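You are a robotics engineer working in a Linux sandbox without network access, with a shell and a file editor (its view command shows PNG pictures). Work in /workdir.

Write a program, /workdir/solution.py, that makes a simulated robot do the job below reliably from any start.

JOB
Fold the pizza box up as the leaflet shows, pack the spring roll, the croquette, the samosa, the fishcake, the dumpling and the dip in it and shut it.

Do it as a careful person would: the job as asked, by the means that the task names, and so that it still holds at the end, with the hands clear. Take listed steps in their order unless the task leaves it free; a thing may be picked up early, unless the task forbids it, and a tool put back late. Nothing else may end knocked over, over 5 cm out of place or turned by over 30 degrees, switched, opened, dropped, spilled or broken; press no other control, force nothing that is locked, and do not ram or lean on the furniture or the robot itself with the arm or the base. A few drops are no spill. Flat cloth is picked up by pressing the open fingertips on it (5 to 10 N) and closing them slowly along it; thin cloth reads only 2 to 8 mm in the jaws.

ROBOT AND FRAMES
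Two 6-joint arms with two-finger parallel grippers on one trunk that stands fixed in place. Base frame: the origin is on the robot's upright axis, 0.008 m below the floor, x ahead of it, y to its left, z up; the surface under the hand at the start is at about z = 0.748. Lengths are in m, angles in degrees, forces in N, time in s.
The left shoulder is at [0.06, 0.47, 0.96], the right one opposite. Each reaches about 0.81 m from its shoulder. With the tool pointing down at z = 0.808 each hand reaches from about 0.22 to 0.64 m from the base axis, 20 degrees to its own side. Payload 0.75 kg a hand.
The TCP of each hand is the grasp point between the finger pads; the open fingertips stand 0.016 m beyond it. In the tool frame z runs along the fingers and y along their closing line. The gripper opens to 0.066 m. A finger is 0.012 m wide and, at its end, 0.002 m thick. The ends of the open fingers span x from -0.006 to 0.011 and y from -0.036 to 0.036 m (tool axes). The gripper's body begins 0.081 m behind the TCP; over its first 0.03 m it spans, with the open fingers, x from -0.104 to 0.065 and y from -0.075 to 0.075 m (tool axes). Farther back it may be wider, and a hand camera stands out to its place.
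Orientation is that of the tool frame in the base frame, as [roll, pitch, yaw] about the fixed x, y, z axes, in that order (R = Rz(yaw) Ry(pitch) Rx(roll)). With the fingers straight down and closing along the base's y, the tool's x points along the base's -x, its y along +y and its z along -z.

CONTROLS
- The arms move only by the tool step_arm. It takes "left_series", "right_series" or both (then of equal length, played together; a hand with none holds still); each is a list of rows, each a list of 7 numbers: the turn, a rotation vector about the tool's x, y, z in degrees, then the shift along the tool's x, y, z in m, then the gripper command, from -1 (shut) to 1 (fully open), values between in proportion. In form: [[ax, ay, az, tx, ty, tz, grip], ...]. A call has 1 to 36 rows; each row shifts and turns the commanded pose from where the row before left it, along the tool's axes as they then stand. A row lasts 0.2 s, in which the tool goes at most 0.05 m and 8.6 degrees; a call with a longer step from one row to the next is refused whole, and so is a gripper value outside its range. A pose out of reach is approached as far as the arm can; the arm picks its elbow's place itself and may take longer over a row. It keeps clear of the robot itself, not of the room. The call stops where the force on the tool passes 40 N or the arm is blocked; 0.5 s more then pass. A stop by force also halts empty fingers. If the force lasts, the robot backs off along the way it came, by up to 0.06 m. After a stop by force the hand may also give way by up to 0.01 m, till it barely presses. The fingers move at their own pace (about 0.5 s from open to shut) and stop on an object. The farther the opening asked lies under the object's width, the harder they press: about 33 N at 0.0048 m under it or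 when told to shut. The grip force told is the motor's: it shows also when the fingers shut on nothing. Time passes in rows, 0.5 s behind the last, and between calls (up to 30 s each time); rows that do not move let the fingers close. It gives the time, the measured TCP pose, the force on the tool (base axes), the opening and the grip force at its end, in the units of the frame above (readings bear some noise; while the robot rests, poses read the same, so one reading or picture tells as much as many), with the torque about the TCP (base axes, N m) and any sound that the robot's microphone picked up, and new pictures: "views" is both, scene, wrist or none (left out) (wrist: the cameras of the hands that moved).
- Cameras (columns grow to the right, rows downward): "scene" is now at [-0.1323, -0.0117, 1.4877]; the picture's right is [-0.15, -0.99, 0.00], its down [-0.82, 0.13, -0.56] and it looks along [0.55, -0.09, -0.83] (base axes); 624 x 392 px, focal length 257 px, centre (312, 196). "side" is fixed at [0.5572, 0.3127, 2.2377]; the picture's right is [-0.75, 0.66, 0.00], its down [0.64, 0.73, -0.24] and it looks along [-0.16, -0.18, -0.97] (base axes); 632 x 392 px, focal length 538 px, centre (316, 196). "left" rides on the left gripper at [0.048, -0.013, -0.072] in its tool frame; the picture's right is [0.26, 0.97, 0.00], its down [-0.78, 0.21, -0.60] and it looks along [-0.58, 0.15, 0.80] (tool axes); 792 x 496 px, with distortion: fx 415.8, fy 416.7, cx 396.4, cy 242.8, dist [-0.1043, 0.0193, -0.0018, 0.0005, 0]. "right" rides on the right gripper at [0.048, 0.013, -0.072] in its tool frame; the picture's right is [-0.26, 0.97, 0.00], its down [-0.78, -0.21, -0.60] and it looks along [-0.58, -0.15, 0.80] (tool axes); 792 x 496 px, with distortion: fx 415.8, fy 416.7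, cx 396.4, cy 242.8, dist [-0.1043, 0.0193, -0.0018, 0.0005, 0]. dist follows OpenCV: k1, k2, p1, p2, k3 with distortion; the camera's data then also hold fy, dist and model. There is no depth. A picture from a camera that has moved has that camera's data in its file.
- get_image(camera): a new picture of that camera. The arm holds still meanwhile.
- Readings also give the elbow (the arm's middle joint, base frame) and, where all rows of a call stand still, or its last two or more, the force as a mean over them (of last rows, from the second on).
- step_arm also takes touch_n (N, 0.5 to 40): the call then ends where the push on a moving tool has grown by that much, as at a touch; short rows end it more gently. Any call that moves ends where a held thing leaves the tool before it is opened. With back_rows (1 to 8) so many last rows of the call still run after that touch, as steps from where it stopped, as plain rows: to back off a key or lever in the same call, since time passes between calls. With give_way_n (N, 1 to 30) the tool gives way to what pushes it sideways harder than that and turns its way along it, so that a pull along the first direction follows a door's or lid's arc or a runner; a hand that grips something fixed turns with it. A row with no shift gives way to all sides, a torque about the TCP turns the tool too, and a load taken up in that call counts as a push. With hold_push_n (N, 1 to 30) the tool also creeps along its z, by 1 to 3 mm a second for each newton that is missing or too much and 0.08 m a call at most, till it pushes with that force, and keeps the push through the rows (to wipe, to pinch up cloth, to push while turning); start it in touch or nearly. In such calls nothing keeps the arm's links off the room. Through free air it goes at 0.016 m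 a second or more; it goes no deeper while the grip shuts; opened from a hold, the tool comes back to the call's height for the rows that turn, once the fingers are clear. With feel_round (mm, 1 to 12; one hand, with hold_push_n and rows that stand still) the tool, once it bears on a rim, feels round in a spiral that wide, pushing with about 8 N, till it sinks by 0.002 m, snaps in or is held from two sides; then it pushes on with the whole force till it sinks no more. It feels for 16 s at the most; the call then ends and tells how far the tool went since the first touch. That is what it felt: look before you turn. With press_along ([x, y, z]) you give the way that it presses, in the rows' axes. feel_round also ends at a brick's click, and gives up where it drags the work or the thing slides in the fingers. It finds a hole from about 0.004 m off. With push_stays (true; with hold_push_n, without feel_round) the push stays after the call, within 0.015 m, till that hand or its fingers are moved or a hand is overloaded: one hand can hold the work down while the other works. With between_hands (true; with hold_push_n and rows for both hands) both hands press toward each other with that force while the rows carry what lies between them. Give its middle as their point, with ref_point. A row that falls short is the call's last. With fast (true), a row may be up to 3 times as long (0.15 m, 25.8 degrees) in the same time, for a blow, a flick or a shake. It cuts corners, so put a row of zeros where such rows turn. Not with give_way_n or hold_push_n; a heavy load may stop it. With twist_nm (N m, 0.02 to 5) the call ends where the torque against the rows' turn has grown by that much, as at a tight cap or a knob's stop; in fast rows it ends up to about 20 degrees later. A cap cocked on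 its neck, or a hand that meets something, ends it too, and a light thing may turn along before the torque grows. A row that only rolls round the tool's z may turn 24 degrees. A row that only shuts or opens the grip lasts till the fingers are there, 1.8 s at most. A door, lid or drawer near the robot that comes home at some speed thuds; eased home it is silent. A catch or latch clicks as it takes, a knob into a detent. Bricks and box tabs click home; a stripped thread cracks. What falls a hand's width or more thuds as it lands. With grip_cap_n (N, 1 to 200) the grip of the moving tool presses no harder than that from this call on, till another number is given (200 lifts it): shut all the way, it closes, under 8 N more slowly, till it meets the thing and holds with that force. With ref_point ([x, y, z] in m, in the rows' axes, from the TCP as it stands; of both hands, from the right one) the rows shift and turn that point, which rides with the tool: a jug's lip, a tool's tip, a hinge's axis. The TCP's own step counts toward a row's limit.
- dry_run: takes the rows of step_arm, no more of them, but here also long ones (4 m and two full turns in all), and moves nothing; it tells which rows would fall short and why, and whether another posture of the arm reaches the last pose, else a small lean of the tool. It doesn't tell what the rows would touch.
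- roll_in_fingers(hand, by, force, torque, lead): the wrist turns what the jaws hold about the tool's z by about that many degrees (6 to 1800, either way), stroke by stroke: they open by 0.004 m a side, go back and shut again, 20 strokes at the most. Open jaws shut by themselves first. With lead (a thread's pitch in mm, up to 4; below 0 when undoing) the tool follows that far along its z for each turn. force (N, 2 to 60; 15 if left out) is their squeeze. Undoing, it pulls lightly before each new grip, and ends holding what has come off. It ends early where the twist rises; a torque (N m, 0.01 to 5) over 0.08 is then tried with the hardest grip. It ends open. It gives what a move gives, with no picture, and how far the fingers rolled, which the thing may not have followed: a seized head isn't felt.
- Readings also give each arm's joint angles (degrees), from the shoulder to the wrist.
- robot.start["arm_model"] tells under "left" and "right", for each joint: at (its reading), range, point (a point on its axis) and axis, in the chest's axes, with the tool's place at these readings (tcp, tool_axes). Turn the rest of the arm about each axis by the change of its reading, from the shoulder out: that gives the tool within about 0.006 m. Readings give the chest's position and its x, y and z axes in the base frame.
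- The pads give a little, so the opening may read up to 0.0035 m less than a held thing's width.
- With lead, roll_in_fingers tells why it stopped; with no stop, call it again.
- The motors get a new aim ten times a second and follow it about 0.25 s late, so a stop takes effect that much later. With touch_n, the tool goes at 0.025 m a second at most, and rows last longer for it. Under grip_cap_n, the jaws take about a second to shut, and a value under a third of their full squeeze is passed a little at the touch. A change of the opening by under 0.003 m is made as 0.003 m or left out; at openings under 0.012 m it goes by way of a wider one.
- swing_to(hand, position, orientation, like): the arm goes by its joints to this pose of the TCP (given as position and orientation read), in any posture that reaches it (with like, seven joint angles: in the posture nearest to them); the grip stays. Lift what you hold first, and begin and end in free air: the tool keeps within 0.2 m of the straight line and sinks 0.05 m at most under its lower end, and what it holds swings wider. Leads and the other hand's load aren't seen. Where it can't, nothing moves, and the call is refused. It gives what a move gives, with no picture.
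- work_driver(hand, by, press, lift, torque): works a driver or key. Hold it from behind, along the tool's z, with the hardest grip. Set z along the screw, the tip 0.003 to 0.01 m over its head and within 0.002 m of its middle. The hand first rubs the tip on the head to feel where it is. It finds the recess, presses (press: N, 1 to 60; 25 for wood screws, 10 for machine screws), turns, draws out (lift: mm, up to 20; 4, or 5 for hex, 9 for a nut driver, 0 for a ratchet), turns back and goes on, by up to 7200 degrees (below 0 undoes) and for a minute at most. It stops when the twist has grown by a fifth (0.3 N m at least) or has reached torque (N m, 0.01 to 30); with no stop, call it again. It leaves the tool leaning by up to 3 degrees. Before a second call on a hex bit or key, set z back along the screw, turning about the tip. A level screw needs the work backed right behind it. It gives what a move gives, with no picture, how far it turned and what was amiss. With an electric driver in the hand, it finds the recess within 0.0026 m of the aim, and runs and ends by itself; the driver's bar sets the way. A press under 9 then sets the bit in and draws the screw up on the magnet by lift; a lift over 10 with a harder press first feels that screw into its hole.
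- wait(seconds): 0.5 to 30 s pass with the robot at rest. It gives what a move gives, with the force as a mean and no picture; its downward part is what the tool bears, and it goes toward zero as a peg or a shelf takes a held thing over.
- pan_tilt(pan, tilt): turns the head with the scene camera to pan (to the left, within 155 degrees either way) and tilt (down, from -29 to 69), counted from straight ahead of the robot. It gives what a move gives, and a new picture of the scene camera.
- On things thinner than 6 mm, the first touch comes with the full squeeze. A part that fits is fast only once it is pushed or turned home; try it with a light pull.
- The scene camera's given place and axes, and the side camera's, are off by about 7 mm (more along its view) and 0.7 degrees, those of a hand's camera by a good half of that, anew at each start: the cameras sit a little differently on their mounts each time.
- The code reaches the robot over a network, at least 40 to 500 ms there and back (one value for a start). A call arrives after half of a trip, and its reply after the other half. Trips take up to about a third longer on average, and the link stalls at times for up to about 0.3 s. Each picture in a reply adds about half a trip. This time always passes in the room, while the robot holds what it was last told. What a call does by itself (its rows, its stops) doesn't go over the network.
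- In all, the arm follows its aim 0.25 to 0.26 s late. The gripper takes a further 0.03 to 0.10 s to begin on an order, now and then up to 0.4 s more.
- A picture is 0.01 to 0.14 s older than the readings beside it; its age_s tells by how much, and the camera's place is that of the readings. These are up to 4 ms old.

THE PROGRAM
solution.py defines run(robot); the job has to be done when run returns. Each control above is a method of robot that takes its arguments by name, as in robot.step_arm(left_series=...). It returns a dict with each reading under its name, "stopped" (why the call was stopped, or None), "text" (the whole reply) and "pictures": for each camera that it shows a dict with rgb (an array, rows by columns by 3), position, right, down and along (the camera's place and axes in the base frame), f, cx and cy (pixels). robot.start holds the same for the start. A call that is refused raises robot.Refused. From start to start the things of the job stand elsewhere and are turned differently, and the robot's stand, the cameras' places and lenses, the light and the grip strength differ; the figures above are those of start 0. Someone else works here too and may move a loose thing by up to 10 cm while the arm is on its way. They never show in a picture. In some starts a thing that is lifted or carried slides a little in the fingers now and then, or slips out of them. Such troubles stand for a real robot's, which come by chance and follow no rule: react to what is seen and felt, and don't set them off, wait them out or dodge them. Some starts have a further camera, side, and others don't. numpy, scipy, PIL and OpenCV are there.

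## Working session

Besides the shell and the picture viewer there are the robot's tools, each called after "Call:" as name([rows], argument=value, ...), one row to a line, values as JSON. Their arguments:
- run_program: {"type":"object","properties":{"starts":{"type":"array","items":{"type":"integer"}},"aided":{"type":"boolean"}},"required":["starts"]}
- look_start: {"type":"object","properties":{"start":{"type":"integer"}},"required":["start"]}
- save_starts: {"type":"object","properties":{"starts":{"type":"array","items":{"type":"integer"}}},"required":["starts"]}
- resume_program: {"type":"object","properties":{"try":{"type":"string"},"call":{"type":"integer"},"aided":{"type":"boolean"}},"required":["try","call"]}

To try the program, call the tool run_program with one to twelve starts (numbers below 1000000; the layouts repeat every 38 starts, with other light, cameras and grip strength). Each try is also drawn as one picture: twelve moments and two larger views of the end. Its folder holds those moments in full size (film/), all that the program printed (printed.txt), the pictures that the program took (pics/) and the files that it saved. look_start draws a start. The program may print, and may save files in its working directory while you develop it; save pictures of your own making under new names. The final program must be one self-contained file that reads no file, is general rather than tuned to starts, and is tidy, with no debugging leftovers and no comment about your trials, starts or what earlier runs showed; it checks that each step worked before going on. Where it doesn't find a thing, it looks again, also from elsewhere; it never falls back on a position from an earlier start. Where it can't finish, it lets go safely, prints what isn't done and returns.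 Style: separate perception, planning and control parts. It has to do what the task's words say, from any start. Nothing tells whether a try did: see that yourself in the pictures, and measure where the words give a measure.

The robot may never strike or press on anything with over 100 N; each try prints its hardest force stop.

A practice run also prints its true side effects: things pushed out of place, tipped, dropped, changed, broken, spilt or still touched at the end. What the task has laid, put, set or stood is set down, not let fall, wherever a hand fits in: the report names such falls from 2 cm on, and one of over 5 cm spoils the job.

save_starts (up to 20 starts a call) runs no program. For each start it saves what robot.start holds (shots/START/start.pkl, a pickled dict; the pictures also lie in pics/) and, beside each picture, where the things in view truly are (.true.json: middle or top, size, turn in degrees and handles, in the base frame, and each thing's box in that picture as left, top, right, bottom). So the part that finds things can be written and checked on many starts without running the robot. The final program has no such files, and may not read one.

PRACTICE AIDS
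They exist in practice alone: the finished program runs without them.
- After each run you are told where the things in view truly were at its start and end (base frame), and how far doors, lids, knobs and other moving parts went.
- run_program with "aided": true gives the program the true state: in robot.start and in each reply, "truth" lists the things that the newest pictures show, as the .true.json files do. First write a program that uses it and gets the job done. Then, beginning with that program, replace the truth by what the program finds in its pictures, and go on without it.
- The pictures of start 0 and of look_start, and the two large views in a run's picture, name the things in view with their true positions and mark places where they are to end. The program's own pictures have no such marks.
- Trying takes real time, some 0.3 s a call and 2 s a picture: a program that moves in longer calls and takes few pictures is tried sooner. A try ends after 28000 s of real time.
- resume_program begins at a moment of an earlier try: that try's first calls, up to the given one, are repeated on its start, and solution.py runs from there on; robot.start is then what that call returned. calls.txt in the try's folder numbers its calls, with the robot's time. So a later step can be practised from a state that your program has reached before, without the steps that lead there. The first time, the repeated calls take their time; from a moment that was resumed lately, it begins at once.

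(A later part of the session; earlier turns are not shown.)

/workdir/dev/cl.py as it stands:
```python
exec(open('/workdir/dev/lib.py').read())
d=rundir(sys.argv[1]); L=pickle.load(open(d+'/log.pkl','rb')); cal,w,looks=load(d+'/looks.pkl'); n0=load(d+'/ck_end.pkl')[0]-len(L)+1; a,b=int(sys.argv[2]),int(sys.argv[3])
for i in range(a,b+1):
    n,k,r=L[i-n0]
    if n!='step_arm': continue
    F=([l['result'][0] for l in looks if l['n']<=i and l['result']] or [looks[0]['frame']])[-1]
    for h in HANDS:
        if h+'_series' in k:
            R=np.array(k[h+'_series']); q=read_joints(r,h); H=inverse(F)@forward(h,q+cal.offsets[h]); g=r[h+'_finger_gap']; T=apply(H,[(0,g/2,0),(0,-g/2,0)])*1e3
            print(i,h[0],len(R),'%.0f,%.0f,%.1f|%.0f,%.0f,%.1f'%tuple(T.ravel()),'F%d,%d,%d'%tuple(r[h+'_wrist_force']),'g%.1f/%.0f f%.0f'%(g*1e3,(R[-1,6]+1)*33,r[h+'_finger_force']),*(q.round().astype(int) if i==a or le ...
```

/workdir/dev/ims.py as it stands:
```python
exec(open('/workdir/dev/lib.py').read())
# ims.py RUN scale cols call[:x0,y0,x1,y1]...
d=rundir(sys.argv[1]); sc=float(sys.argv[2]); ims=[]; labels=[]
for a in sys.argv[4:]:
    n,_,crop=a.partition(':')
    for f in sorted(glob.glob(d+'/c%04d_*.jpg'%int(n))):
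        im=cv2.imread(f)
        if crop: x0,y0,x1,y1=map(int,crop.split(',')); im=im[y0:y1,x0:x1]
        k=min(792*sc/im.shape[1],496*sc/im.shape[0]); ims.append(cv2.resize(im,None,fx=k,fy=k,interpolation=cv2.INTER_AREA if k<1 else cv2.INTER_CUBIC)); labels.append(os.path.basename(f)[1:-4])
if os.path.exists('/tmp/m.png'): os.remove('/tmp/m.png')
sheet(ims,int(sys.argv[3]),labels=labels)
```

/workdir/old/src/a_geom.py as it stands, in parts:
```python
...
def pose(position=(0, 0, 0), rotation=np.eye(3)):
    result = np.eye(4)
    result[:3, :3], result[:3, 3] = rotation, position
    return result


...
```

Call:
run_program(starts=[2,5,9,34], aided=true)

```text
start 2: the program ran to its end; ended at 2412 s after 1200 calls; force stops 2, the hardest at 40 N; side effects: none; picture: runs/080_start2/film.png
truly, at the start (base frame, m): pizza box middle [0.439, 0.196, 0.746], turned -13.0 degrees; spring roll middle [0.336, -0.151, 0.767], turned -93.0 degrees; pizza box inside top [0.439, 0.198, 0.748], turned -13.0 degrees; croquette middle [0.398, -0.199, 0.768], turned -102.0 degrees; samosa middle [0.423, -0.115, 0.765], turned -87.0 degrees; fishcake middle [0.477, -0.214, 0.764], turned -97.0 degrees; dumpling middle [0.502, -0.131, 0.768], turned -105.0 degrees; dip middle [0.567, -0.179, 0.77], turned -82.0 degrees; chopping board middle [0.453, -0.165, 0.75], turned -97.0 degrees; pizza box left front ear middle [0.285, 0.096, 0.746], turned to -0.0 degrees (shut 90.0, open 0.0); pizza box left side middle [0.315, 0.225, 0.746], turned to 0.0 degrees (shut 90.0, open 0.0); pizza box front wall middle [0.409, 0.068, 0.746], turned to -0.0 degrees (shut 90.0, open 0.0); pizza box wall top middle [0.402, 0.039, 0.746], turned to -0.0 degrees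 (shut 90.0, open 0.0); pizza box inner wall middle [0.396, 0.012, 0.746], turned to 0.0 degrees (shut 90.0, open 0.0); pizza box right front ear middle [0.533, 0.039, 0.746], turned to -0.0 degrees (shut 90.0, open 0.0); pizza box left back ear middle [0.345, 0.354, 0.746], turned to 0.0 degrees (shut 90.0, open 0.0)
truly, at the end (base frame, m): pizza box middle [0.378, 0.064, 0.746], turned -9.0 degrees; spring roll middle [0.332, 0.107, 0.76], turned -94.0 degrees; pizza box inside top [0.379, 0.066, 0.748], turned -9.0 degrees; croquette middle [0.433, 0.077, 0.761], turned -102.0 degrees; samosa middle [0.399, 0.114, 0.758], turned -70.0 degrees; fishcake middle [0.379, 0.049, 0.757], turned -106.0 degrees; dumpling middle [0.409, 0.011, 0.761], turned -84.0 degrees; dip middle [0.336, 0.022, 0.763], turned -150.0 degrees; pizza box left back ear middle [0.322, 0.177, 0.772], turned to 89.6 degrees (shut 90.0, open 0.0); pizza box back wall middle [0.395, 0.17, 0.772], turned to 87.8 degrees (shut 90.0, open 0.0); pizza box right back ear middle [0.467, 0.155, 0.772], turned to 89.6 degrees (shut 90.0, open 0.0); chopping board middle [0.453, -0.165, 0.75], turned -97.0 degrees; pizza box left lid wing middle [0.284, 0.082, 0.777], turned to 92.9 degrees (shut 90.0, open 0.0)
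truly, parts that move: pizza box left front ear turns from 90 (shut) to 0 (open) degrees: -0 at the start, -7.9 to 158 on the way, 89.6 at the end; pizza box left side turns from 90 (shut) to 0 (open) degrees: 0 at the start, -0.5 to 139.2 on the way, 89.2 at the end; pizza box front wall turns from 90 (shut) to 0 (open) degrees: -0 at the start, -8.8 to 91.3 on the way, 89.4 at the end; pizza box wall top turns from 90 (shut) to 0 (open) degrees: -0 at the start, -0.1 to 98.5 on the way, 90.2 at the end; pizza box inner wall turns from 90 (shut) to 0 (open) degrees: 0 at the start, 0 to 109.4 on the way, 89 at the end; pizza box right front ear turns from 90 (shut) to 0 (open) degrees: -0 at the start, -13.1 to 157.1 on the way, 89.6 at the end; pizza box left back ear turns from 90 (shut) to 0 (open) degrees: 0 at the start, -7.2 to 157.9 on the way, 89.6 at the end; pizza box right side turns from 90 (shut) to 0 (open) degrees: 0 at the start, -0.1 to 141.4 on the way, 89.2 at the end
Trying to fold the sides up: the left arm was held up: stopped in row 4 (left hand): the force on the tool passed its limit at 40 N (the readings are from after the stop); the commanded pose is now the measured one
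Trying to fold the sides up: the left arm was held up: stopped in row 5 (left hand): the force on the tool passed its limit at 40 N (the readings are from after the stop); the commanded pose is now the measured one
Trying to roll the front wall over: the inner wall was not seen clearly

start 5: the program ran to its end; ended at 1951 s after 1175 calls; force stops 2, the hardest at 40 N; side effects: none; picture: runs/080_start5/film.png
truly, at the start (base frame, m): pizza box middle [0.336, 0.27, 0.734], turned -13.0 degrees; spring roll middle [0.443, -0.037, 0.754], turned -141.0 degrees; pizza box inside top [0.336, 0.271, 0.735], turned -13.0 degrees; croquette middle [0.449, -0.116, 0.755], turned -150.0 degrees; samosa middle [0.528, -0.078, 0.753], turned -135.0 degrees; fishcake middle [0.491, -0.184, 0.751], turned -145.0 degrees; dumpling middle [0.569, -0.147, 0.755], turned -153.0 degrees; dip middle [0.577, -0.227, 0.758], turned -130.0 degrees; pizza box front wall middle [0.306, 0.141, 0.734], turned to -0.0 degrees (shut 90.0, open 0.0); pizza box wall top middle [0.3, 0.113, 0.734], turned to -0.0 degrees (shut 90.0, open 0.0); pizza box inner wall middle [0.294, 0.085, 0.734], turned to 0.0 degrees (shut 90.0, open 0.0); pizza box right front ear middle [0.43, 0.112, 0.734], turned to -0.0 degrees (shut 90.0, open 0.0); pizza box left front ear middle [0.183, 0.169, 0.734], turned to -0.0 degrees (shut 90.0, open 0.0); chopping board middle [0.511, -0.133, 0.737], turned -145.0 degrees; pizza box right side middle [0.46, 0.242, 0.734], turned to 0.0 degrees (shut 90.0, open 0.0); pizza box left side middle [0.212, 0.298, 0.734], turned to 0.0 degrees (shut 90.0, open 0.0)
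truly, at the end (base frame, m): pizza box middle [0.322, 0.143, 0.734], turned -8.0 degrees; spring roll middle [0.277, 0.189, 0.747], turned 82.0 degrees; pizza box inside top [0.322, 0.145, 0.735], turned -8.0 degrees; croquette middle [0.378, 0.156, 0.748], turned -98.0 degrees; samosa middle [0.334, 0.2, 0.746], turned 170.0 degrees; fishcake middle [0.32, 0.145, 0.744], turned -153.0 degrees; dumpling middle [0.354, 0.093, 0.748], turned -167.0 degrees; pizza box left back ear middle [0.263, 0.255, 0.759], turned to 90.6 degrees (shut 90.0, open 0.0); pizza box back wall middle [0.336, 0.25, 0.76], turned to 87.9 degrees (shut 90.0, open 0.0); pizza box right back ear middle [0.408, 0.236, 0.76], turned to 90.0 degrees (shut 90.0, open 0.0); pizza box lid middle [0.323, 0.15, 0.785], turned to 92.2 degrees (shut 90.0, open 0.0); pizza box left lid wing middle [0.227, 0.159, 0.765], turned to 92.5 degrees (shut 90.0, open 0.0); pizza box left side middle [0.221, 0.157, 0.76], turned to 90.0 degrees (shut 90.0, open 0.0); pizza box right lid wing middle [0.417, 0.134, 0.765], turned to 92.6 degrees (shut 90.0, open 0.0); pizza box right side middle [0.423, 0.13, 0.76], turned to 89.3 degrees (shut 90.0, open 0.0)
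truly, parts that move: pizza box front wall turns from 90 (shut) to 0 (open) degrees: -0 at the start, -7.6 to 91.4 on the way, 89.5 at the end; pizza box wall top turns from 90 (shut) to 0 (open) degrees: -0 at the start, -0 to 98.4 on the way, 83.6 at the end; pizza box inner wall turns from 90 (shut) to 0 (open) degrees: 0 at the start, 0 to 108.4 on the way, 95.5 at the end; pizza box right front ear turns from 90 (shut) to 0 (open) degrees: -0 at the start, -13.7 to 156.3 on the way, 89.6 at the end; pizza box left front ear turns from 90 (shut) to 0 (open) degrees: -0 at the start, -10.2 to 157.5 on the way, 89.6 at the end; pizza box right side turns from 90 (shut) to 0 (open) degrees: 0 at the start, -0.1 to 141.7 on the way, 89.3 at the end; pizza box left side turns from 90 (shut) to 0 (open) degrees: 0 at the start, -0.1 to 140.1 on the way, 90 at the end; pizza box back wall turns from 90 (shut) to 0 (open) degrees: -0 at the start, -1.3 to 90.6 on the way, 87.9 at the end
Trying to fold the sides up: the left arm was held up: stopped in row 6 (left hand): the force on the tool passed its limit at 40 N (the readings are from after the stop); the commanded pose is now the measured one
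Trying to roll the front wall over: the left arm was held up: stopped in row 3 (left hand): the force on the tool passed its limit at 40 N (the readings are from after the stop); the commanded pose is now the measured one
Trying to roll the front wall over: the right arm was held up: row 4 (row 4: joint 2 at its end (1 is at the shoulder); short by 0.007 m and 1.0 degrees)

start 9: the program ran to its end; ended at 1764 s after 1017 calls; force stops 0; side effects: none; picture: runs/080_start9/film.png
truly, at the start (base frame, m): pizza box middle [0.309, 0.082, 0.746], turned 22.0 degrees; spring roll middle [0.504, -0.418, 0.767], turned 37.0 degrees; pizza box inside top [0.308, 0.084, 0.748], turned 22.0 degrees; croquette middle [0.501, -0.34, 0.768], turned 28.0 degrees; samosa middle [0.421, -0.374, 0.765], turned 43.0 degrees; fishcake middle [0.462, -0.27, 0.764], turned 33.0 degrees; dumpling middle [0.382, -0.303, 0.768], turned 25.0 degrees; dip middle [0.378, -0.223, 0.77], turned 48.0 degrees; pizza box left front ear middle [0.239, -0.088, 0.746], turned to -0.0 degrees (shut 90.0, open 0.0); pizza box front wall middle [0.357, -0.041, 0.746], turned to -0.0 degrees (shut 90.0, open 0.0); pizza box wall top middle [0.368, -0.068, 0.746], turned to -0.0 degrees (shut 90.0, open 0.0); pizza box inner wall middle [0.378, -0.094, 0.746], turned to 0.0 degrees (shut 90.0, open 0.0); pizza box left side middle [0.19, 0.035, 0.746], turned to 0.0 degrees (shut 90.0, open 0.0); pizza box right front ear middle [0.476, 0.005, 0.746], turned to -0.0 degrees (shut 90.0, open 0.0); chopping board middle [0.44, -0.319, 0.75], turned 33.0 degrees; pizza box right side middle [0.427, 0.129, 0.746], turned to 0.0 degrees (shut 90.0, open 0.0)
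truly, at the end (base frame, m): pizza box middle [0.344, 0.08, 0.746], turned -1.0 degrees; spring roll middle [0.29, 0.114, 0.76], turned 92.0 degrees; pizza box inside top [0.344, 0.082, 0.748], turned -1.0 degrees; croquette middle [0.397, 0.096, 0.761], turned -93.0 degrees; samosa middle [0.349, 0.134, 0.758], turned 64.0 degrees; fishcake middle [0.34, 0.074, 0.757], turned 32.0 degrees; dumpling middle [0.381, 0.031, 0.761], turned 24.0 degrees; dip middle [0.305, 0.032, 0.763], turned 47.0 degrees; chopping board middle [0.44, -0.319, 0.75], turned 33.0 degrees; pizza box back wall middle [0.346, 0.188, 0.772], turned to 87.8 degrees (shut 90.0, open 0.0); pizza box right back ear middle [0.419, 0.181, 0.772], turned to 92.2 degrees (shut 90.0, open 0.0); pizza box lid middle [0.344, 0.087, 0.798], turned to 91.8 degrees (shut 90.0, open 0.0); pizza box left lid wing middle [0.248, 0.085, 0.778], turned to 92.7 degrees (shut 90.0, open 0.0)
truly, parts that move: pizza box left front ear turns from 90 (shut) to 0 (open) degrees: -0 at the start, -6.6 to 158.3 on the way, 89.6 at the end; pizza box front wall turns from 90 (shut) to 0 (open) degrees: -0 at the start, -1.9 to 91.3 on the way, 89.5 at the end; pizza box wall top turns from 90 (shut) to 0 (open) degrees: -0 at the start, -0.1 to 98 on the way, 79.7 at the end; pizza box inner wall turns from 90 (shut) to 0 (open) degrees: 0 at the start, 0 to 109.2 on the way, 99.4 at the end; pizza box left side turns from 90 (shut) to 0 (open) degrees: 0 at the start, -0.2 to 138.8 on the way, 89.5 at the end; pizza box right front ear turns from 90 (shut) to 0 (open) degrees: -0 at the start, -12.9 to 156 on the way, 89.6 at the end; pizza box right side turns from 90 (shut) to 0 (open) degrees: 0 at the start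, -0.1 to 142.1 on the way, 89.5 at the end; pizza box left back ear turns from 90 (shut) to 0 (open) degrees: 0 at the start, -7.2 to 158.1 on the way, 92.6 at the end

start 34: the program ran to its end; ended at 1038 s after 532 calls; force stops 1, the hardest at 40 N; side effects: none; picture: runs/080_start34/film.png
truly, at the start (base frame, m): pizza box middle [0.336, 0.052, 0.743], turned 14.0 degrees; spring roll middle [0.534, -0.224, 0.763], turned 112.0 degrees; pizza box inside top [0.336, 0.053, 0.744], turned 14.0 degrees; croquette middle [0.457, -0.206, 0.764], turned 103.0 degrees; samosa middle [0.469, -0.292, 0.761], turned 118.0 degrees; fishcake middle [0.379, -0.226, 0.76], turned 108.0 degrees; dumpling middle [0.39, -0.311, 0.764], turned 100.0 degrees; dip middle [0.311, -0.294, 0.767], turned 123.0 degrees; chopping board middle [0.421, -0.259, 0.746], turned 108.0 degrees; pizza box left side middle [0.213, 0.021, 0.743], turned to 0.0 degrees (shut 90.0, open 0.0); pizza box inner wall middle [0.382, -0.132, 0.743], turned to 0.0 degrees (shut 90.0, open 0.0); pizza box front wall middle [0.368, -0.077, 0.743], turned to -0.0 degrees (shut 90.0, open 0.0); pizza box left front ear middle [0.245, -0.107, 0.743], turned to -0.0 degrees (shut 90.0, open 0.0); pizza box wall top middle [0.375, -0.105, 0.743], turned to -0.0 degrees (shut 90.0, open 0.0); pizza box back wall middle [0.305, 0.18, 0.743], turned to -0.0 degrees (shut 90.0, open 0.0); pizza box left back ear middle [0.181, 0.149, 0.743], turned to 0.0 degrees (shut 90.0, open 0.0)
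truly, at the end (base frame, m): pizza box middle [0.386, 0.228, 0.743], turned 0.0 degrees; spring roll middle [0.534, -0.224, 0.763], turned 112.0 degrees; pizza box inside top [0.386, 0.23, 0.744], turned 0.0 degrees; croquette middle [0.457, -0.206, 0.764], turned 103.0 degrees; samosa middle [0.469, -0.292, 0.761], turned 118.0 degrees; fishcake middle [0.379, -0.226, 0.76], turned 108.0 degrees; dumpling middle [0.39, -0.311, 0.764], turned 100.0 degrees; dip middle [0.311, -0.294, 0.767], turned 123.0 degrees; pizza box left back ear middle [0.28, 0.359, 0.768], turned to -2.2 degrees (shut 90.0, open 0.0); pizza box left lid wing middle [0.267, 0.49, 0.743], turned to 0.1 degrees (shut 90.0, open 0.0); pizza box lid middle [0.384, 0.487, 0.743], turned to 0.0 degrees (shut 90.0, open 0.0); pizza box back wall middle [0.385, 0.36, 0.743], turned to -0.0 degrees (shut 90.0, open 0.0); pizza box left side middle [0.282, 0.227, 0.768], turned to 83.8 degrees (shut 90.0, open 0.0); pizza box right back ear middle [0.487, 0.36, 0.768], turned to 6.2 degrees (shut 90.0, open 0.0); pizza box lid flap middle [0.383, 0.61, 0.743], turned to 0.1 degrees (shut 90.0, open 0.0); pizza box right lid wing middle [0.501, 0.492, 0.743], turned to 0.4 degrees (shut 90.0, open 0.0)
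truly, parts that move: pizza box left side turns from 90 (shut) to 0 (open) degrees: 0 at the start, -0.1 to 140.2 on the way, 83.8 at the end; pizza box inner wall turns from 90 (shut) to 0 (open) degrees: 0 at the start, -0.1 to 0.1 on the way, 0 at the end; pizza box front wall turns from 90 (shut) to 0 (open) degrees: -0 at the start, -0.5 to 1.6 on the way, -0 at the end; pizza box left front ear turns from 90 (shut) to 0 (open) degrees: -0 at the start, -8.9 to 159 on the way, 93.1 at the end; pizza box wall top turns from 90 (shut) to 0 (open) degrees: -0 at the start, -0.1 to 0.4 on the way, 0.1 at the end; pizza box back wall turns from 90 (shut) to 0 (open) degrees: -0 at the start, -8.1 to 0.4 on the way, -0 at the end; pizza box left back ear turns from 90 (shut) to 0 (open) degrees: 0 at the start, -10.8 to 40.8 on the way, -2.2 at the end; pizza box lid turns from 90 (shut) to 0 (open) degrees: -0 at the start, -0 to -0 on the way, 0 at the end
Trying to fold the sides up: the left arm was held up: stopped in row 6 (left hand): the force on the tool passed its limit at 40 N (the readings are from after the stop); the commanded pose is now the measured one
Trying to fold the ears in: a pose is out of the left arm's reach
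Trying to fold the ears in: a pose is out of the left arm's reach
Trying to fold the ears in: a pose is out of the left arm's reach
Trying to fold the ears in: a pose is out of the left arm's reach
```

```bash
cd /workdir; for s in 2 5 9 34; do echo "== $s"; grep -E "EXC|STOPPED|FAIL|CK|HEARD|GAVE|survey" runs/080_start$s/out.txt | sed -E 's/  */ /g' | cut -c1-260 | awk '/CK/{printf "%s%s ",$1,$3; r=$0; next}{print ""; print}END{print r}' | grep -v '^$'; done
```

```text
== 2
[61] survey box 440 198 y-13.1 err 1 2 1 -0.1 t0 leaf 688 189 -3 off [-0.1 0.2 -0.1 0.9 0.1 2.5] [ 0.1 0.1 -0.4 -0.3 0.2 3.1] sa4 cr2 fi2 sp1 di1 du4
[61]0 
[128] STOPPED stopped in row 4 (left hand): the force on the tool passed its limit at 40 N (the readings are from after the 
[128] EXC [('fold_sides', 2050), ('pry_up', 2034), ('pry_once', 2015), ('lean_to', 1994), ('move', 1684), ('follow', 1669)] Setback('the left arm was held up: stopped in row 4 (left hand): the force on the tool passed its limit at 40 N (the readings are from a
[177] STOPPED stopped in row 5 (left hand): the force on the tool passed its limit at 40 N (the readings are from after the 
[177] EXC [('fold_sides', 2050), ('pry_up', 2034), ('pry_once', 2015), ('lean_to', 1994), ('move', 1684), ('follow', 1669)] Setback('the left arm was held up: stopped in row 5 (left hand): the force on the tool passed its limit at 40 N (the readings are from a
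[304] look 19 FAIL the box was not seen clearly box 399 314 y-9.0 err -15 4 -96 0.0 t16 !fw=0/-9 fs=0/8
[402]1 [533]2 
[599] STOPPED stopped in row 1 (right hand): the held thing left the tool; the commanded pose is now the measured one
[600] STOPPED stopped in row 1 (right hand): the held thing left the tool; the commanded pose is now the measured one
[610] HEARD click, click
[697] look 45 FAIL the inner wall was not seen clearly box 408 249 y-7.4 err 4 1 0 -0.4 t0 fw=90/89 wt=90/88 iw=90/91
[701] look 46 FAIL the wall top was not seen clearly box 408 249 y-7.4 err 4 1 0 -0.4 t0 fw=90/89 wt=90/88 iw=90/91
[705] look 47 FAIL the inner wall was not seen clearly box 408 249 y-7.4 err 4 1 0 -0.4 t0 fw=90/89 wt=90/88 iw=90/91
[710] look 48 FAIL the inner wall was not seen clearly box 408 249 y-7.4 err 4 1 0 -0.4 t0 fw=90/89 wt=90/88 iw=90/91
[710] EXC [('fold_front', 2140), ('look', 1821), ('track_box', 937)] Setback('the inner wall was not seen clearly')
[724]3 [789]4 [834]5 
[854] look 58 FAIL the lid flap was not seen clearly box 410 242 y-8.5 err 2 -1 1 0.5 t0 bw=30 l=10 lf=75/75
[858]6 [885]7 [915]8 [944]9 [968]10 [993]11 [1015]12 [1036]13 
[1093] STOPPED stopped in row 4 (right hand): the held thing left the tool; the commanded pose is now the measured one
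[1200]14 [1200]end [1200] CK end t=2410 real=2476
== 5
[63] survey box 340 269 y-13.3 err 4 -1 -1 -0.3 t0 leaf 608 269 2 off [-0.8 -0.3 0.3 0.1 -2.4 -1.9] [-0.5 -0.1 0.2 -0.1 0.5 -1.1] di5 du5 cr4 sa2 fi5 sp5
[63]0 
[300] STOPPED stopped in row 6 (left hand): the force on the tool passed its limit at 40 N (the readings are from after the 
[300] EXC [('fold_sides', 2050), ('pry_up', 2034), ('pry_once', 2015), ('lean_to', 1994), ('move', 1684), ('follow', 1669)] Setback('the left arm was held up: stopped in row 6 (left hand): the force on the tool passed its limit at 40 N (the readings are from a
[378]1 [508]2 
[580] STOPPED stopped in row 3 (left hand): the force on the tool passed its limit at 40 N (the readings are from after the 
[580] EXC [('fold_front', 2138), ('press_front_home', 2109), ('move', 1684), ('follow', 1669)] Setback('the left arm was held up: stopped in row 3 (left hand): the force on the tool passed its limit at 40 N (the readings are from after the stop); the commanded
[668] EXC [('fold_front', 2138), ('press_front_home', 2120), ('stay', 1690), ('follow', 1669)] Setback('the right arm was held up: row 4 (row 4: joint 2 at its end (1 is at the shoulder); short by 0.007 m and 1.0 degrees)')
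[682]3 
[710] HEARD click, click
[774]4 [840]5 [860]6 [885]7 [906]8 [956]9 [1008]10 [1037]11 [1061]12 [1087]13 [1175]14 [1175]end [1175] CK end t=1950 real=2047
== 9
[63] survey box 307 81 y21.8 err -2 -1 -2 -0.2 t0 leaf 542 140 0 off [ 0.4 0.3 -0.3 -1.1 0.9 0.3] [ 0.4 0.5 -0.1 -0.9 -0.1 -1.7] di1 du1 sp0 cr1 sa5 fi0
[63]0 
[84] STOPPED stopped in row 3 (left hand): the held thing left the tool; the commanded pose is now the measured one
[370]1 [504]2 
[575] STOPPED stopped in row 1 (right hand): the held thing left the tool; the commanded pose is now the measured one
[576] STOPPED stopped in row 1 (right hand): the held thing left the tool; the commanded pose is now the measured one
[595] look 36 FAIL the wall top was not seen clearly box 359 217 y1.3 err 0 -4 -3 1.3 t0 fw=90/90 wt=90/79 iw=90/100
[600]3 [665]4 
[693] look 43 FAIL the lid was not seen clearly box 362 218 y-1.1 err -2 -1 -3 -0.1 t0 !wt=90/79 !iw=90/100
[716]5 [736]6 
[746] look 48 FAIL the back wall was not seen clearly box 362 209 y-2.2 err -3 -9 -2 -1.2 t0 !wt=90/79 !iw=90/100
[750] look 49 FAIL the back wall was not seen clearly box 362 209 y-2.2 err -3 -9 -2 -1.2 t0 !wt=90/79 !iw=90/100
[772] look 51 FAIL the back wall was not seen clearly box 338 75 y-0.0 err -4 -2 -2 1.0 t0 !wt=90/80 !iw=90/100
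[776]7 [803]8 [829]9 [857]10 [883]11 [907]12 [931]13 
[957] HEARD click, click
[1017]14 [1017]end [1017] CK end t=1763 real=1873
== 34
[61] survey box 337 48 y13.6 err 1 -4 0 -0.4 t0 leaf 581 120 7 off [-0.1 -0.2 -0.3 -1.9 -0.6 1. ] [-1.1 0.1 -0. 1.3 1.3 -1. ] di2 du3 fi3 sa3 cr3 sp4
[61]0 
[81] STOPPED stopped in row 3 (left hand): the held thing left the tool; the commanded pose is now the measured one
[164] STOPPED stopped in row 6 (left hand): the force on the tool passed its limit at 40 N (the readings are from after the 
[164] EXC [('fold_sides', 2050), ('pry_up', 2034), ('pry_once', 2015), ('lean_to', 1994), ('move', 1684), ('follow', 1669)] Setback('the left arm was held up: stopped in row 6 (left hand): the force on the tool passed its limit at 40 N (the readings are from a
[354]1 
[432] EXC [('fold_ears', 2082), ('twist', 2068), ('move', 1683)] Setback("a pose is out of the left arm's reach")
[463] EXC [('fold_ears', 2082), ('twist', 2068), ('move', 1683)] Setback("a pose is out of the left arm's reach")
[493] EXC [('fold_ears', 2082), ('twist', 2068), ('move', 1683)] Setback("a pose is out of the left arm's reach")
[523] EXC [('fold_ears', 2082), ('twist', 2068), ('move', 1683)] Setback("a pose is out of the left arm's reach")
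[530] GAVE UP fold the ears in
[532]end [532] CK end t=1038 real=897
```

```bash
cd /workdir && cat > seg.sh <<'EOF'
#!/bin/bash
# seg.sh 080_2 from to [grep -v]
d=/workdir/runs/${1%_*}_start${1#*_}
awk -v a=$2 -v b=$3 '{n=substr($1,2)+0} n>=a&&n<=b' $d/out.txt | grep -v "${4:-^$}" | sed 's/  */ /g; s/\[ /[/g; s/stopped in row//; s/the force on the tool passed its limit at//; s/(the readings are.*//; s/; the commanded pose.*//' | sed -E "s, (ns|fs|nfe|ffe)(88|89|90)\b,,g" | cut -c1-${W:-200}
EOF
chmod +x seg.sh; ./seg.sh 080_2 61 402
```

```text
[61] look 0 box 440 198 y-13.1 err 1 2 1 -0.1 t0
[61] survey box 440 198 y-13.1 err 1 2 1 -0.1 t0 leaf 688 189 -3 off [-0.1 0.2 -0.1 0.9 0.1 2.5] [0.1 0.1 -0.4 -0.3 0.2 3.1] sa4 cr2 fi2 sp1 di1 du4
[61] CK 0 t=138 real=111
[66] look 1 box 441 195 y-13.1 err 2 -1 1 -0.1 t0
[66] ready l[nfe,0,-1] l[ns,0.111,1]
[79] [-2 g60.5 f6 F7][5 g60.1 f5 F11][13 g59.8 f4 F11][21 g57.6 f6 F9][29 g57.2 f5 F9][38 g57.2 f5 F16]
[87] look 2 box 440 198 y-13.7 err 1 -1 0 0.3 t0 nfe=19/20
[92] look 3 box 440 200 y-13.7 err 1 1 0 0.3 t0
[92] ready l[ns,0.111,1]
[105] [-5 g63.4 f14 F14][3 g63.0 f12 F20][11 g61.9 f13 F22][20 g57.2 f10 F22][29 g51.5 f9 F24][38 g46.4 f12 F23]
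[113] look 4 box 454 196 y-13.3 err 4 2 0 -0.3 t0 ns=18/23
[118] look 5 box 452 194 y-13.2 err 2 0 0 -0.2 t0
[118] ready l[ns,0,1]
[128] STOPPED  4 (left hand):  40 N 
[128] EXC [('fold_sides', 2050), ('pry_up', 2034), ('pry_once', 2015), ('lean_to', 1994), ('move', 1684), ('follow', 1669)] Setback('the left arm was held up:  4 (left hand):  40 N 
[139] look 6 box 470 192 y-11.4 err 3 1 1 -0.4 t0 ns=12/26
[144] look 7 box 472 191 y-11.3 err 5 0 1 -0.3 t0 !ns=12/26
[144] ready l[ns,0,1]
[158] [-1 g57.6 f12 F21][6 g56.2 f12 F22][14 g50.4 f11 F23][22 g43.6 f10 F23][30 g40.7 f12 F24][38 g40.0 f12 F24]
[166] look 8 box 483 188 y-11.7 err 1 1 0 0.3 t0 ns=39/40
[166] ready l[ns,0,1]
[177] STOPPED  5 (left hand):  40 N 
[177] EXC [('fold_sides', 2050), ('pry_up', 2034), ('pry_once', 2015), ('lean_to', 1994), ('move', 1684), ('follow', 1669)] Setback('the left arm was held up:  5 (left hand):  40 N 
[188] look 9 box 520 181 y-9.3 err 1 2 0 -0.3 t0 ns=62/63
[188] MOVE l[ns,0,0,1] to 400 300 -8
[193] look 10 box 522 180 y-9.3 err 3 1 0 -0.3 t0 !nfe=19/9
[207] look 11 box 405 299 y-7.2 err 1 1 0 -0.2 t0 ns=62/63 !nfe=19/9
[212] look 12 box 406 299 y-7.2 err 2 1 0 -0.2 t0 !nfe=19/9
[212] ready l[ns,0.05,0,1]
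[223] snap 408 296 746 y-7 t0 iw1 ns139 nfe-8 nbe-7 F-3,2,5 g2.2
[230] look 13 box 409 294 y-7.1 err 3 0 0 -0.1 t0 ns=82/83
[230] MOVE l[ns,0,0,1] to 400 312 -8
[235] look 14 box 409 295 y-7.0 err 3 1 0 -0.0 t0
[247] look 15 box 401 312 y-7.9 err 3 1 0 0.1 t0 ns=82/83
[252] look 16 box 399 310 y-7.9 err 1 -1 0 0.1 t0
[252] ready l[ffe,0,-1] l[fs,-0.111,1]
[269] [-2 g61.2 f8 F9][5 g61.2 f7 F10][13 g60.8 f6 F9][21 g56.9 f9 F6][29 g56.2 f6 F6][38 g56.2 f6 F15]
[277] look 17 box 399 315 y-8.9 err 0 1 0 0.1 t0 ffe=17/20
[282] look 18 box 399 314 y-9.0 err 0 0 0 0.0 t0
[282] ready l[fs,-0.111,1]
[296] [-2 g59.0 f13 F18][5 g58.7 f12 F16][13 g53.3 f10 F14][21 g44.6 f11 F14][29 g44.6 f13 F16][38 g44.6 f13 F16]
[304] look 19 FAIL the box was not seen clearly box 399 314 y-9.0 err -15 4 -96 0.0 t16 !fw=0/-9 fs=0/8
[308] look 20 box 368 295 y10.1 err 0 0 0 0.1 t0 fs=7/8
[313] look 21 box 368 294 y10.0 err 0 -1 0 -0.0 t0
[313] ready l[fs,-0.111,1]
[326] [-2 g58.3 f12 F16][5 g58.0 f11 F16][13 g56.9 f12 F16][21 g47.2 f0 F15][29 g44.6 f13 F15][38 g44.6 f12 F17]
[334] look 22 box 356 294 y10.9 err 0 0 0 -0.1 t0 fs=22/21
[339] look 23 box 357 294 y10.9 err 1 0 0 -0.1 t0
[339] ready l[fs,0,1]
[352] [-1 g62.6 f12 F18][6 g61.2 f11 F20][14 g55.1 f7 F16][22 g46.8 f3 F16][30 g43.2 f13 F17][38 g42.8 f13 F23]
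[360] look 24 box 341 292 y11.1 err 1 1 0 0.1 t0 fs=35/34
[360] ready l[fs,0,1]
[373] [-1 g51.5 f5 F18][6 g42.1 f1 F19][14 g32.8 f1 F18][22 g23.8 f3 F19][30 g15.5 f6 F16][38 g11.9 f0 F16]
[381] look 25 box 370 289 y17.8 err 1 0 0 -0.2 t0 fs=66/66 !ffe=17/9
[386] look 26 box 370 289 y17.7 err 1 0 0 -0.3 t0 !ffe=17/9
[386] ready l[fs,0,0,1]
[395] snap 376 286 746 y19 t0 iw1 ns82 fs141 ffe-13 fbe-12 F0,-2,4 g2.2
[402] look 27 box 376 292 y17.7 err 2 2 0 -0.3 t0 fs=86/84
[402] CK 1 t=824 real=765
[402] MOVE l[ns,0,0,1] to 400 250 -8
```

```bash
cd /workdir && python3 dev/cl.py 080_2 110 130; python3 dev/cl.py 080_2 283 302
```

```text
114 l 5 -187,1,84.7|-122,0,93.6 F2,-5,-1 g65.9/66 f0 
119 l 5 -156,1,11.5|-90,1,12.3 F0,0,2 g65.9/66 f0 
120 l 1 -154,0,11.0|-88,0,12.3 F2,-2,0 g65.9/66 f0 
121 l 3 -153,-0,1.3|-88,0,2.8 F1,0,1 g65.9/66 f0 
122 l 3 -154,1,-0.2|-89,1,1.1 F-1,-1,9 g65.9/66 f0 
123 l 3 -154,1,-0.3|-88,1,0.9 F-4,0,19 g65.9/66 f0 
124 l 3 -148,0,-0.3|-89,0,0.9 F-5,1,21 g59.0/50 f12 
125 l 6 -146,1,8.4|-89,1,1.4 F-8,4,23 g57.6/49 f11 
126 l 6 -143,1,15.3|-91,1,1.6 F-6,3,24 g54.0/48 f14 
127 l 6 -140,1,21.1|-96,1,1.8 F-11,6,24 g48.6/44 f11 
128 l 6 -135,0,23.1|-95,-0,3.0 F3,-1,0 g45.4/39 f0 stopped in row 4 (left hand): the force 
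129 l 3 -144,-0,30.7|-86,-1,1.9 F-3,0,1 g65.2/65 f0 
130 l 2 -130,-1,61.8|-71,-2,33.8 F-1,0,-3 g65.2/65 f0 
283 l 5 158,-112,11.7|92,-112,17.4 F-1,0,1 g65.9/66 f0 -32 52 62 -3 70 65 
284 l 1 156,-111,6.8|91,-111,13.2 F-5,3,2 g65.9/66 f0 
285 l 2 157,-111,-1.0|91,-111,5.3 F-6,4,1 g65.9/66 f0 
286 l 3 157,-111,-2.1|91,-111,4.4 F-6,4,9 g65.5/66 f0 
287 l 4 156,-111,0.7|91,-111,0.8 F1,0,17 g65.2/66 f0 
288 l 3 156,-111,-1.2|91,-111,0.7 F-2,2,22 g65.2/66 f0 
289 l 3 156,-111,-2.2|91,-111,0.6 F-2,3,22 g65.2/66 f0 
290 l 3 151,-111,-1.8|92,-111,0.8 F3,0,18 g59.0/50 f13 
291 l 6 151,-111,6.7|92,-111,1.0 F9,-4,16 g58.7/49 f12 
292 l 6 147,-111,14.2|95,-111,1.3 F6,-3,14 g53.3/49 f10 
293 l 6 137,-109,16.6|96,-110,0.1 F6,-3,14 g44.6/43 f11 
294 l 6 134,-109,22.9|96,-109,0.4 F9,-4,16 g44.6/35 f13 
295 l 6 131,-109,28.6|96,-110,0.9 F6,-3,16 g44.6/35 f13 
297 l 3 129,-109,28.6|94,-110,0.9 F2,-1,0 g44.6/35 f13 
298 l 3 142,-110,42.2|90,-110,1.4 F-5,2,2 g65.9/66 f0 
299 l 2 145,-110,45.7|93,-110,4.9 F0,0,-4 g65.9/66 f0 
300 l 11 187,-111,84.5|122,-112,93.3 F-11,6,-2 g65.5/66 f0 
```

```bash
cd /workdir && python3 dev/ims.py 080_2 0.6 3 302 303 304; python3 dev/cl.py 080_2 170 178;  python3 dev/cl.py 080_5 294 301; python3 dev/cl.py 080_34 158 165; for s in 5 9 34; do echo == $s; W=120 ./seg.sh 080_$s 64 380 'snap\|t0$\|EXC'; done
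```

```text
170 l 3 -146,-1,-0.3|-80,-2,1.0 F-3,1,9 g65.9/66 f0 -40 30 108 0 40 -121 
171 l 3 -145,-1,-0.5|-80,-2,0.8 F-5,0,21 g65.2/66 f0 
172 l 3 -133,-1,-0.7|-82,-1,0.8 F-1,0,18 g50.8/50 f3 
173 l 6 -123,-1,5.1|-83,-1,0.8 F-3,0,18 g41.0/41 f2 
174 l 6 -113,-0,8.7|-83,-1,1.1 F-5,2,20 g31.3/31 f0 
175 l 6 -103,-1,10.8|-83,-1,2.7 F-8,4,22 g21.6/21 f2 
176 l 6 -99,-1,11.8|-86,-1,4.1 F-6,3,22 g14.8/12 f6 
177 l 6 -95,-2,13.1|-81,-2,2.9 F4,-3,2 g17.3/12 f2 stopped in row 5 (left hand): the force 
178 l 3 -102,-3,24.0|-72,-3,2.2 F1,0,4 g37.1/37 f0 
294 l 3 -155,0,1.8|-90,0,3.3 F-5,2,19 g65.2/66 f0 -35 22 130 2 29 -126 
295 l 3 -156,0,1.9|-90,0,3.4 F-1,-1,13 g65.9/66 f0 
296 l 3 -152,0,2.4|-92,1,3.3 F-8,2,20 g59.3/50 f14 
297 l 6 -150,0,10.2|-92,0,3.3 F-10,2,25 g58.5/49 f12 
298 l 6 -148,0,17.7|-92,0,3.3 F-9,3,24 g57.5/48 f13 
299 l 6 -144,-0,25.0|-92,0,3.6 F-9,2,25 g56.3/48 f12 
300 l 6 -138,-1,30.6|-94,-1,4.9 F0,0,0 g51.1/46 f0 stopped in row 6 (left hand): the force 
301 l 3 -141,-1,36.8|-85,-2,4.3 F-2,1,2 g65.5/66 f0 
158 l 3 151,-0,0.4|86,-1,1.6 F1,3,21 g65.6/66 f0 -47 54 61 1 66 28 
159 l 3 140,-1,0.5|88,-1,1.3 F6,-2,17 g51.5/50 f5 
160 l 6 131,-1,6.4|89,-1,1.7 F5,-3,16 g41.9/41 f1 
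161 l 6 121,-1,9.8|91,-1,1.9 F8,-4,14 g31.4/32 f0 
162 l 6 113,-0,10.8|92,-0,2.2 F5,-3,14 g22.7/21 f0 
163 l 6 105,-0,11.3|94,-0,4.4 F5,-1,16 g13.4/13 f2 
164 l 6 101,0,10.7|92,0,3.0 F1,0,2 g12.2/12 f0 stopped in row 6 (left hand): the force 
165 l 3 113,-0,23.3|88,-1,3.0 F3,0,1 g32.0/32 f0 
== 5
[68] ready l[ffe,0,-1] l[fs,-0.111,1]
[84] [-2 g64.9 f6 F12][5 g64.6 f5 F13][13 g64.1 f7 F14][21 g63.6 f7 F13][29 g59.7 f5 F10][38 g56.4 f4 F18]
[92] look 2 box 340 272 y-13.1 err 5 -2 -1 -1.1 t0 ffe=16/20
[97] ready l[fs,-0.111,1]
[114] [-2 g57.4 f14 F15][5 g57.1 f12 F14][13 g55.8 f12 F15][21 g44.6 f0 F16][29 g32.9 f0 F16][38 g21.3 f0 F12]
[122] look 4 box 328 281 y-13.7 err 5 0 -1 -0.7 t0 fs=3/6
[122] ready l[fs,-0.111,1]
[137] [-2 g57.1 f13 F14][5 g55.1 f12 F14][13 g47.6 f4 F14][21 g47.2 f12 F14][29 g47.2 f13 F18][38 g47.1 f13 F15]
[145] look 5 box 314 288 y-13.7 err 3 3 -1 -0.7 t0 fs=2/19
[145] ready l[fs,-0.111,1]
[159] [-2 g52.1 f6 F15][5 g43.9 f7 F13][13 g43.2 f13 F16][21 g43.0 f12 F16][29 g42.8 f14 F15][38 g42.6 f13 F18]
[167] look 6 box 302 291 y-13.7 err 4 1 -1 -0.7 t0 fs=33/35
[172] ready l[fs,-0.07,1]
[187] [-1 g53.6 f8 F23][6 g44.6 f2 F21][14 g34.9 f1 F22][22 g26.7 f7 F22][30 g18.7 f4 F21][38 g10.1 f0 F15]
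[195] look 8 box 293 299 y-15.6 err 6 3 -1 -0.6 t0 fs=64/67 !ffe=16/9
[200] look 9 box 289 296 y-15.7 err 2 0 -1 -0.7 t0 !ffe=16/9
[200] ready l[fs,0.05,20,-1]
[216] look 10 box 291 293 y-15.0 err 5 2 -1 -0.0 t0 fs=82/85
[216] MOVE l[fs,0,0,1] to 425 287 0
[233] look 12 box 425 288 y0.3 err 5 1 -1 -0.7 t0 fs=84/85
[238] ready l[nfe,0,-1] l[ns,0.111,1]
[252] [-2 g62.9 f5 F12][5 g62.6 f4 F12][13 g62.1 f8 F12][21 g61.7 f6 F13][29 g56.4 f8 F8][38 g56.4 f8 F15]
[260] look 14 box 424 289 y-0.2 err 5 -3 -1 -0.2 t0 nfe=17/20
[265] ready l[ns,0.111,1]
[278] [-3 g58.9 f12 F19][4 g58.5 f12 F28][13 g57.9 f13 F26][21 g57.1 f14 F25][29 g47.8 f0 F22][38 g35.2 f0 F19]
[286] look 16 box 434 288 y-0.1 err 5 0 -1 -0.1 t0 ns=13/14
[291] ready l[ns,0,1]
[300] STOPPED  6 (left hand):  40 N 
[311] look 18 box 447 286 y0.6 err 4 -1 -1 -0.4 t0 ns=21/21
[316] ready l[ns,0,1]
[329] [-1 g57.7 f14 F20][6 g56.6 f14 F26][14 g55.2 f12 F26][22 g47.4 f7 F20][30 g44.1 f14 F23][38 g43.9 f13 F25]
[337] look 20 box 465 284 y0.5 err 7 -1 -1 -0.5 t0 ns=31/34
[337] ready l[ns,0,1]
[349] [-1 g52.6 f6 F19][6 g42.7 f0 F22][14 g32.2 f0 F24][22 g22.3 f0 F23][30 g15.3 f8 F26][38 g12.6 f0 F19]
[357] look 21 box 471 283 y1.9 err 5 -1 -1 -0.1 t0 ns=71/72 !nfe=17/9
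[362] look 22 box 471 283 y2.0 err 5 -1 -1 0.0 t0 !nfe=17/9
[362] ready l[ns,-0.05,0,1]
[378] look 23 box 473 282 y1.9 err 5 -1 -1 -0.1 t0 ns=83/84
[378] CK 1 t=640 real=591
[378] MOVE l[ns,0,0,1] to 388 300 -16
== 9
[68] ready l[fbe,0,1] l[fs,0.111,1]
[83] [-2 g59.9 f6 F10][5 g59.6 f5 F18][13 g59.4 f7 F18][21 g58.8 f5 F19][29 g58.5 f6 F19][38 g58.0 f4 F17]
[84] STOPPED  3 (left hand): the held thing left the tool
[92] look 2 box 310 78 y21.2 err -1 0 -3 0.2 t0 fbe=22/22
[97] ready l[fs,0.111,1]
[113] [-2 g58.2 f13 F19][5 g57.7 f11 F14][13 g57.1 f13 F16][21 g50.4 f6 F13][29 g44.8 f13 F18][38 g44.5 f12 F24]
[121] look 4 box 302 75 y22.4 err -2 -1 -3 0.4 t0 fs=14/16
[126] ready l[fs,0,1]
[139] [-1 g59.9 f13 F16][6 g58.8 f12 F16][14 g53.8 f9 F15][22 g46.2 f11 F13][30 g45.4 f13 F22][38 g45.4 f13 F22]
[147] look 6 box 291 72 y22.7 err -3 -1 -3 -0.3 t0 fs=30/30
[147] ready l[fs,0,1]
[162] [-1 g56.6 f13 F19][6 g50.4 f9 F18][14 g43.7 f8 F17][22 g38.4 f12 F17][30 g37.8 f12 F24][38 g37.2 f12 F25]
[170] look 7 box 281 66 y22.3 err -1 -1 -3 0.3 t0 fs=43/44
[175] ready l[fs,-0.05,0,1]
[199] look 9 box 290 57 y22.7 err -2 -1 -3 0.7 t0 fs=85/85
[199] MOVE l[fs,-0.05,0,1] to 413 375 -32
[217] look 10 box 409 376 y-32.4 err -3 0 -3 -0.4 t0 fs=84/85
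[222] ready l[nbe,0,1] l[ns,-0.111,1]
[239] [0 g64.1 f4 F19][7 g55.7 f0 F23][14 g46.2 f0 F20][22 g35.3 f0 F16][30 g23.5 f0 F19][38 g14.3 f0 F16]
[247] look 12 box 420 377 y-32.8 err -1 0 -3 0.2 t0 nbe=2/1
[247] ready l[nbe,0,1] l[ns,-0.111,1]
[262] [-3 g57.4 f9 F11][5 g56.8 f8 F9][13 g56.6 f6 F8][21 g56.3 f5 F10][29 g56.0 f5 F16][38 g55.7 f6 F13]
[270] look 13 box 419 375 y-32.4 err 0 0 -3 -0.4 t0 nbe=22/21
[275] ready l[ns,-0.111,1]
[289] [-2 g60.2 f12 F23][5 g59.6 f12 F20][13 g58.8 f12 F24][21 g57.7 f12 F22][29 g53.5 f11 F23][38 g44.8 f12 F15]
[297] look 15 box 429 372 y-32.5 err -1 1 -3 -0.5 t0 ns=18/18
[302] ready l[ns,-0.07,1]
[313] [-1 g60.2 f13 F15][6 g58.5 f12 F22][14 g57.1 f13 F22][22 g52.9 f12 F23][30 g47.0 f9 F22][38 g44.5 f12 F19]
[321] look 17 box 440 366 y-34.2 err -1 1 -2 -0.2 t0 ns=33/32
[326] ready l[ns,-0.04,1]
[338] [-1 g57.7 f11 F20][6 g53.5 f12 F24][14 g46.5 f7 F20][22 g37.0 f0 F21][30 g27.2 f1 F18][38 g16.8 f0 F17]
[346] look 19 box 453 364 y-32.6 err -1 3 -3 -0.6 t0 ns=64/64 !nbe=22/15
[352] look 20 box 453 364 y-32.5 err -1 3 -3 -0.5 t0 !nbe=22/15
[352] ready l[ns,0,20,-1]
[370] look 21 box 455 364 y-32.7 err -1 3 -3 0.3 t0 ns=84/83
[370] CK 1 t=636 real=588
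[370] MOVE l[ns,0,0,1] to 363 212 0
== 34
[66] ready l[fbe,0,1] l[fs,0.111,1]
[80] [-2 g60.5 f6 F14][5 g60.2 f6 F23][13 g59.8 f4 F19][21 g59.2 f8 F20][29 g58.9 f6 F20][38 g58.2 f4 F20]
[81] STOPPED  3 (left hand): the held thing left the tool
[89] look 2 box 338 46 y13.2 err 1 -4 0 0.2 t0 fbe=23/22
[94] ready l[fs,0.111,1]
[109] [-1 g59.5 f14 F17][6 g59.2 f12 F17][14 g58.2 f13 F20][22 g50.6 f6 F15][30 g44.8 f13 F14][38 g44.5 f12 F24]
[117] look 4 box 331 43 y14.5 err 0 -4 0 -0.5 t0 fs=14/15
[122] ready l[fs,0.04,1]
[137] [-1 g60.8 f14 F17][6 g59.8 f12 F18][14 g53.4 f8 F17][22 g46.4 f7 F14][30 g45.8 f13 F16][38 g45.4 f12 F22]
[145] look 6 box 318 43 y14.2 err 0 -3 0 -0.8 t0 fs=30/30
[150] ready l[fs,0,1]
[164] STOPPED  6 (left hand):  40 N 
[175] look 8 box 289 33 y12.1 err 1 -3 0 0.1 t0 fs=60 !fbe=23/10
[180] look 9 box 286 33 y12.2 err -2 -3 0 0.2 t0 !fbe=23/10
[180] ready l[fs,0,0,1]
[201] look 10 box 287 31 y12.8 err 0 -3 0 -0.2 t0 fs=83/83
[201] MOVE l[fs,-0.05,0,1] to 425 237 -8
[225] look 12 box 422 233 y-7.3 err 2 -2 0 -0.3 t0 fs=83/83
[230] ready l[nbe,0,1] l[ns,-0.111,-1]
[247] [-2 g59.2 f7 F24][5 g58.9 f6 F20][13 g58.9 f5 F18][21 g57.6 f5 F15][29 g54.7 f7 F8][38 g54.4 f6 F11]
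[255] look 14 box 431 225 y-7.2 err 4 -4 0 -0.2 t0 nbe=21/20
[260] ready l[ns,-0.111,-1]
[275] [-2 g54.4 f11 F15][5 g53.8 f14 F24][13 g53.4 f14 F22][21 g52.5 f13 F24][29 g44.8 f13 F11][38 g44.5 f12 F20]
[283] look 16 box 442 228 y-7.2 err 2 -2 0 -0.2 t0 ns=18/18 !fbe=0/6
[289] ready l[ns,0,1]
[303] [-1 g58.2 f14 F20][6 g57.6 f12 F23][14 g52.5 f12 F25][22 g46.7 f11 F24][30 g45.4 f14 F23][38 g45.1 f14 F25]
[311] look 18 box 453 228 y-6.6 err 3 -2 0 -0.6 t0 ns=32/32
[311] ready l[ns,0,1]
[324] [-1 g52.2 f6 F20][6 g42.6 f1 F22][14 g32.6 f0 F22][22 g22.4 f3 F23][30 g15.0 f8 F23][38 g11.8 f0 F21]
[332] look 19 box 462 227 y-7.5 err 4 -2 0 -0.5 t0 ns=72/72 !nbe=21/9
[337] look 20 box 460 228 y-7.5 err 2 -1 0 -0.5 t0 !nbe=21/9
[337] ready l[ns,0,0,1]
[354] look 21 box 459 227 y-7.2 err 2 -1 0 -0.2 t0 ns=83/84
[354] CK 1 t=685 real=601
[371] ready l[nfe,-0.005,-90,-1,0.04] r[0.07,90,-0.19,45]
```

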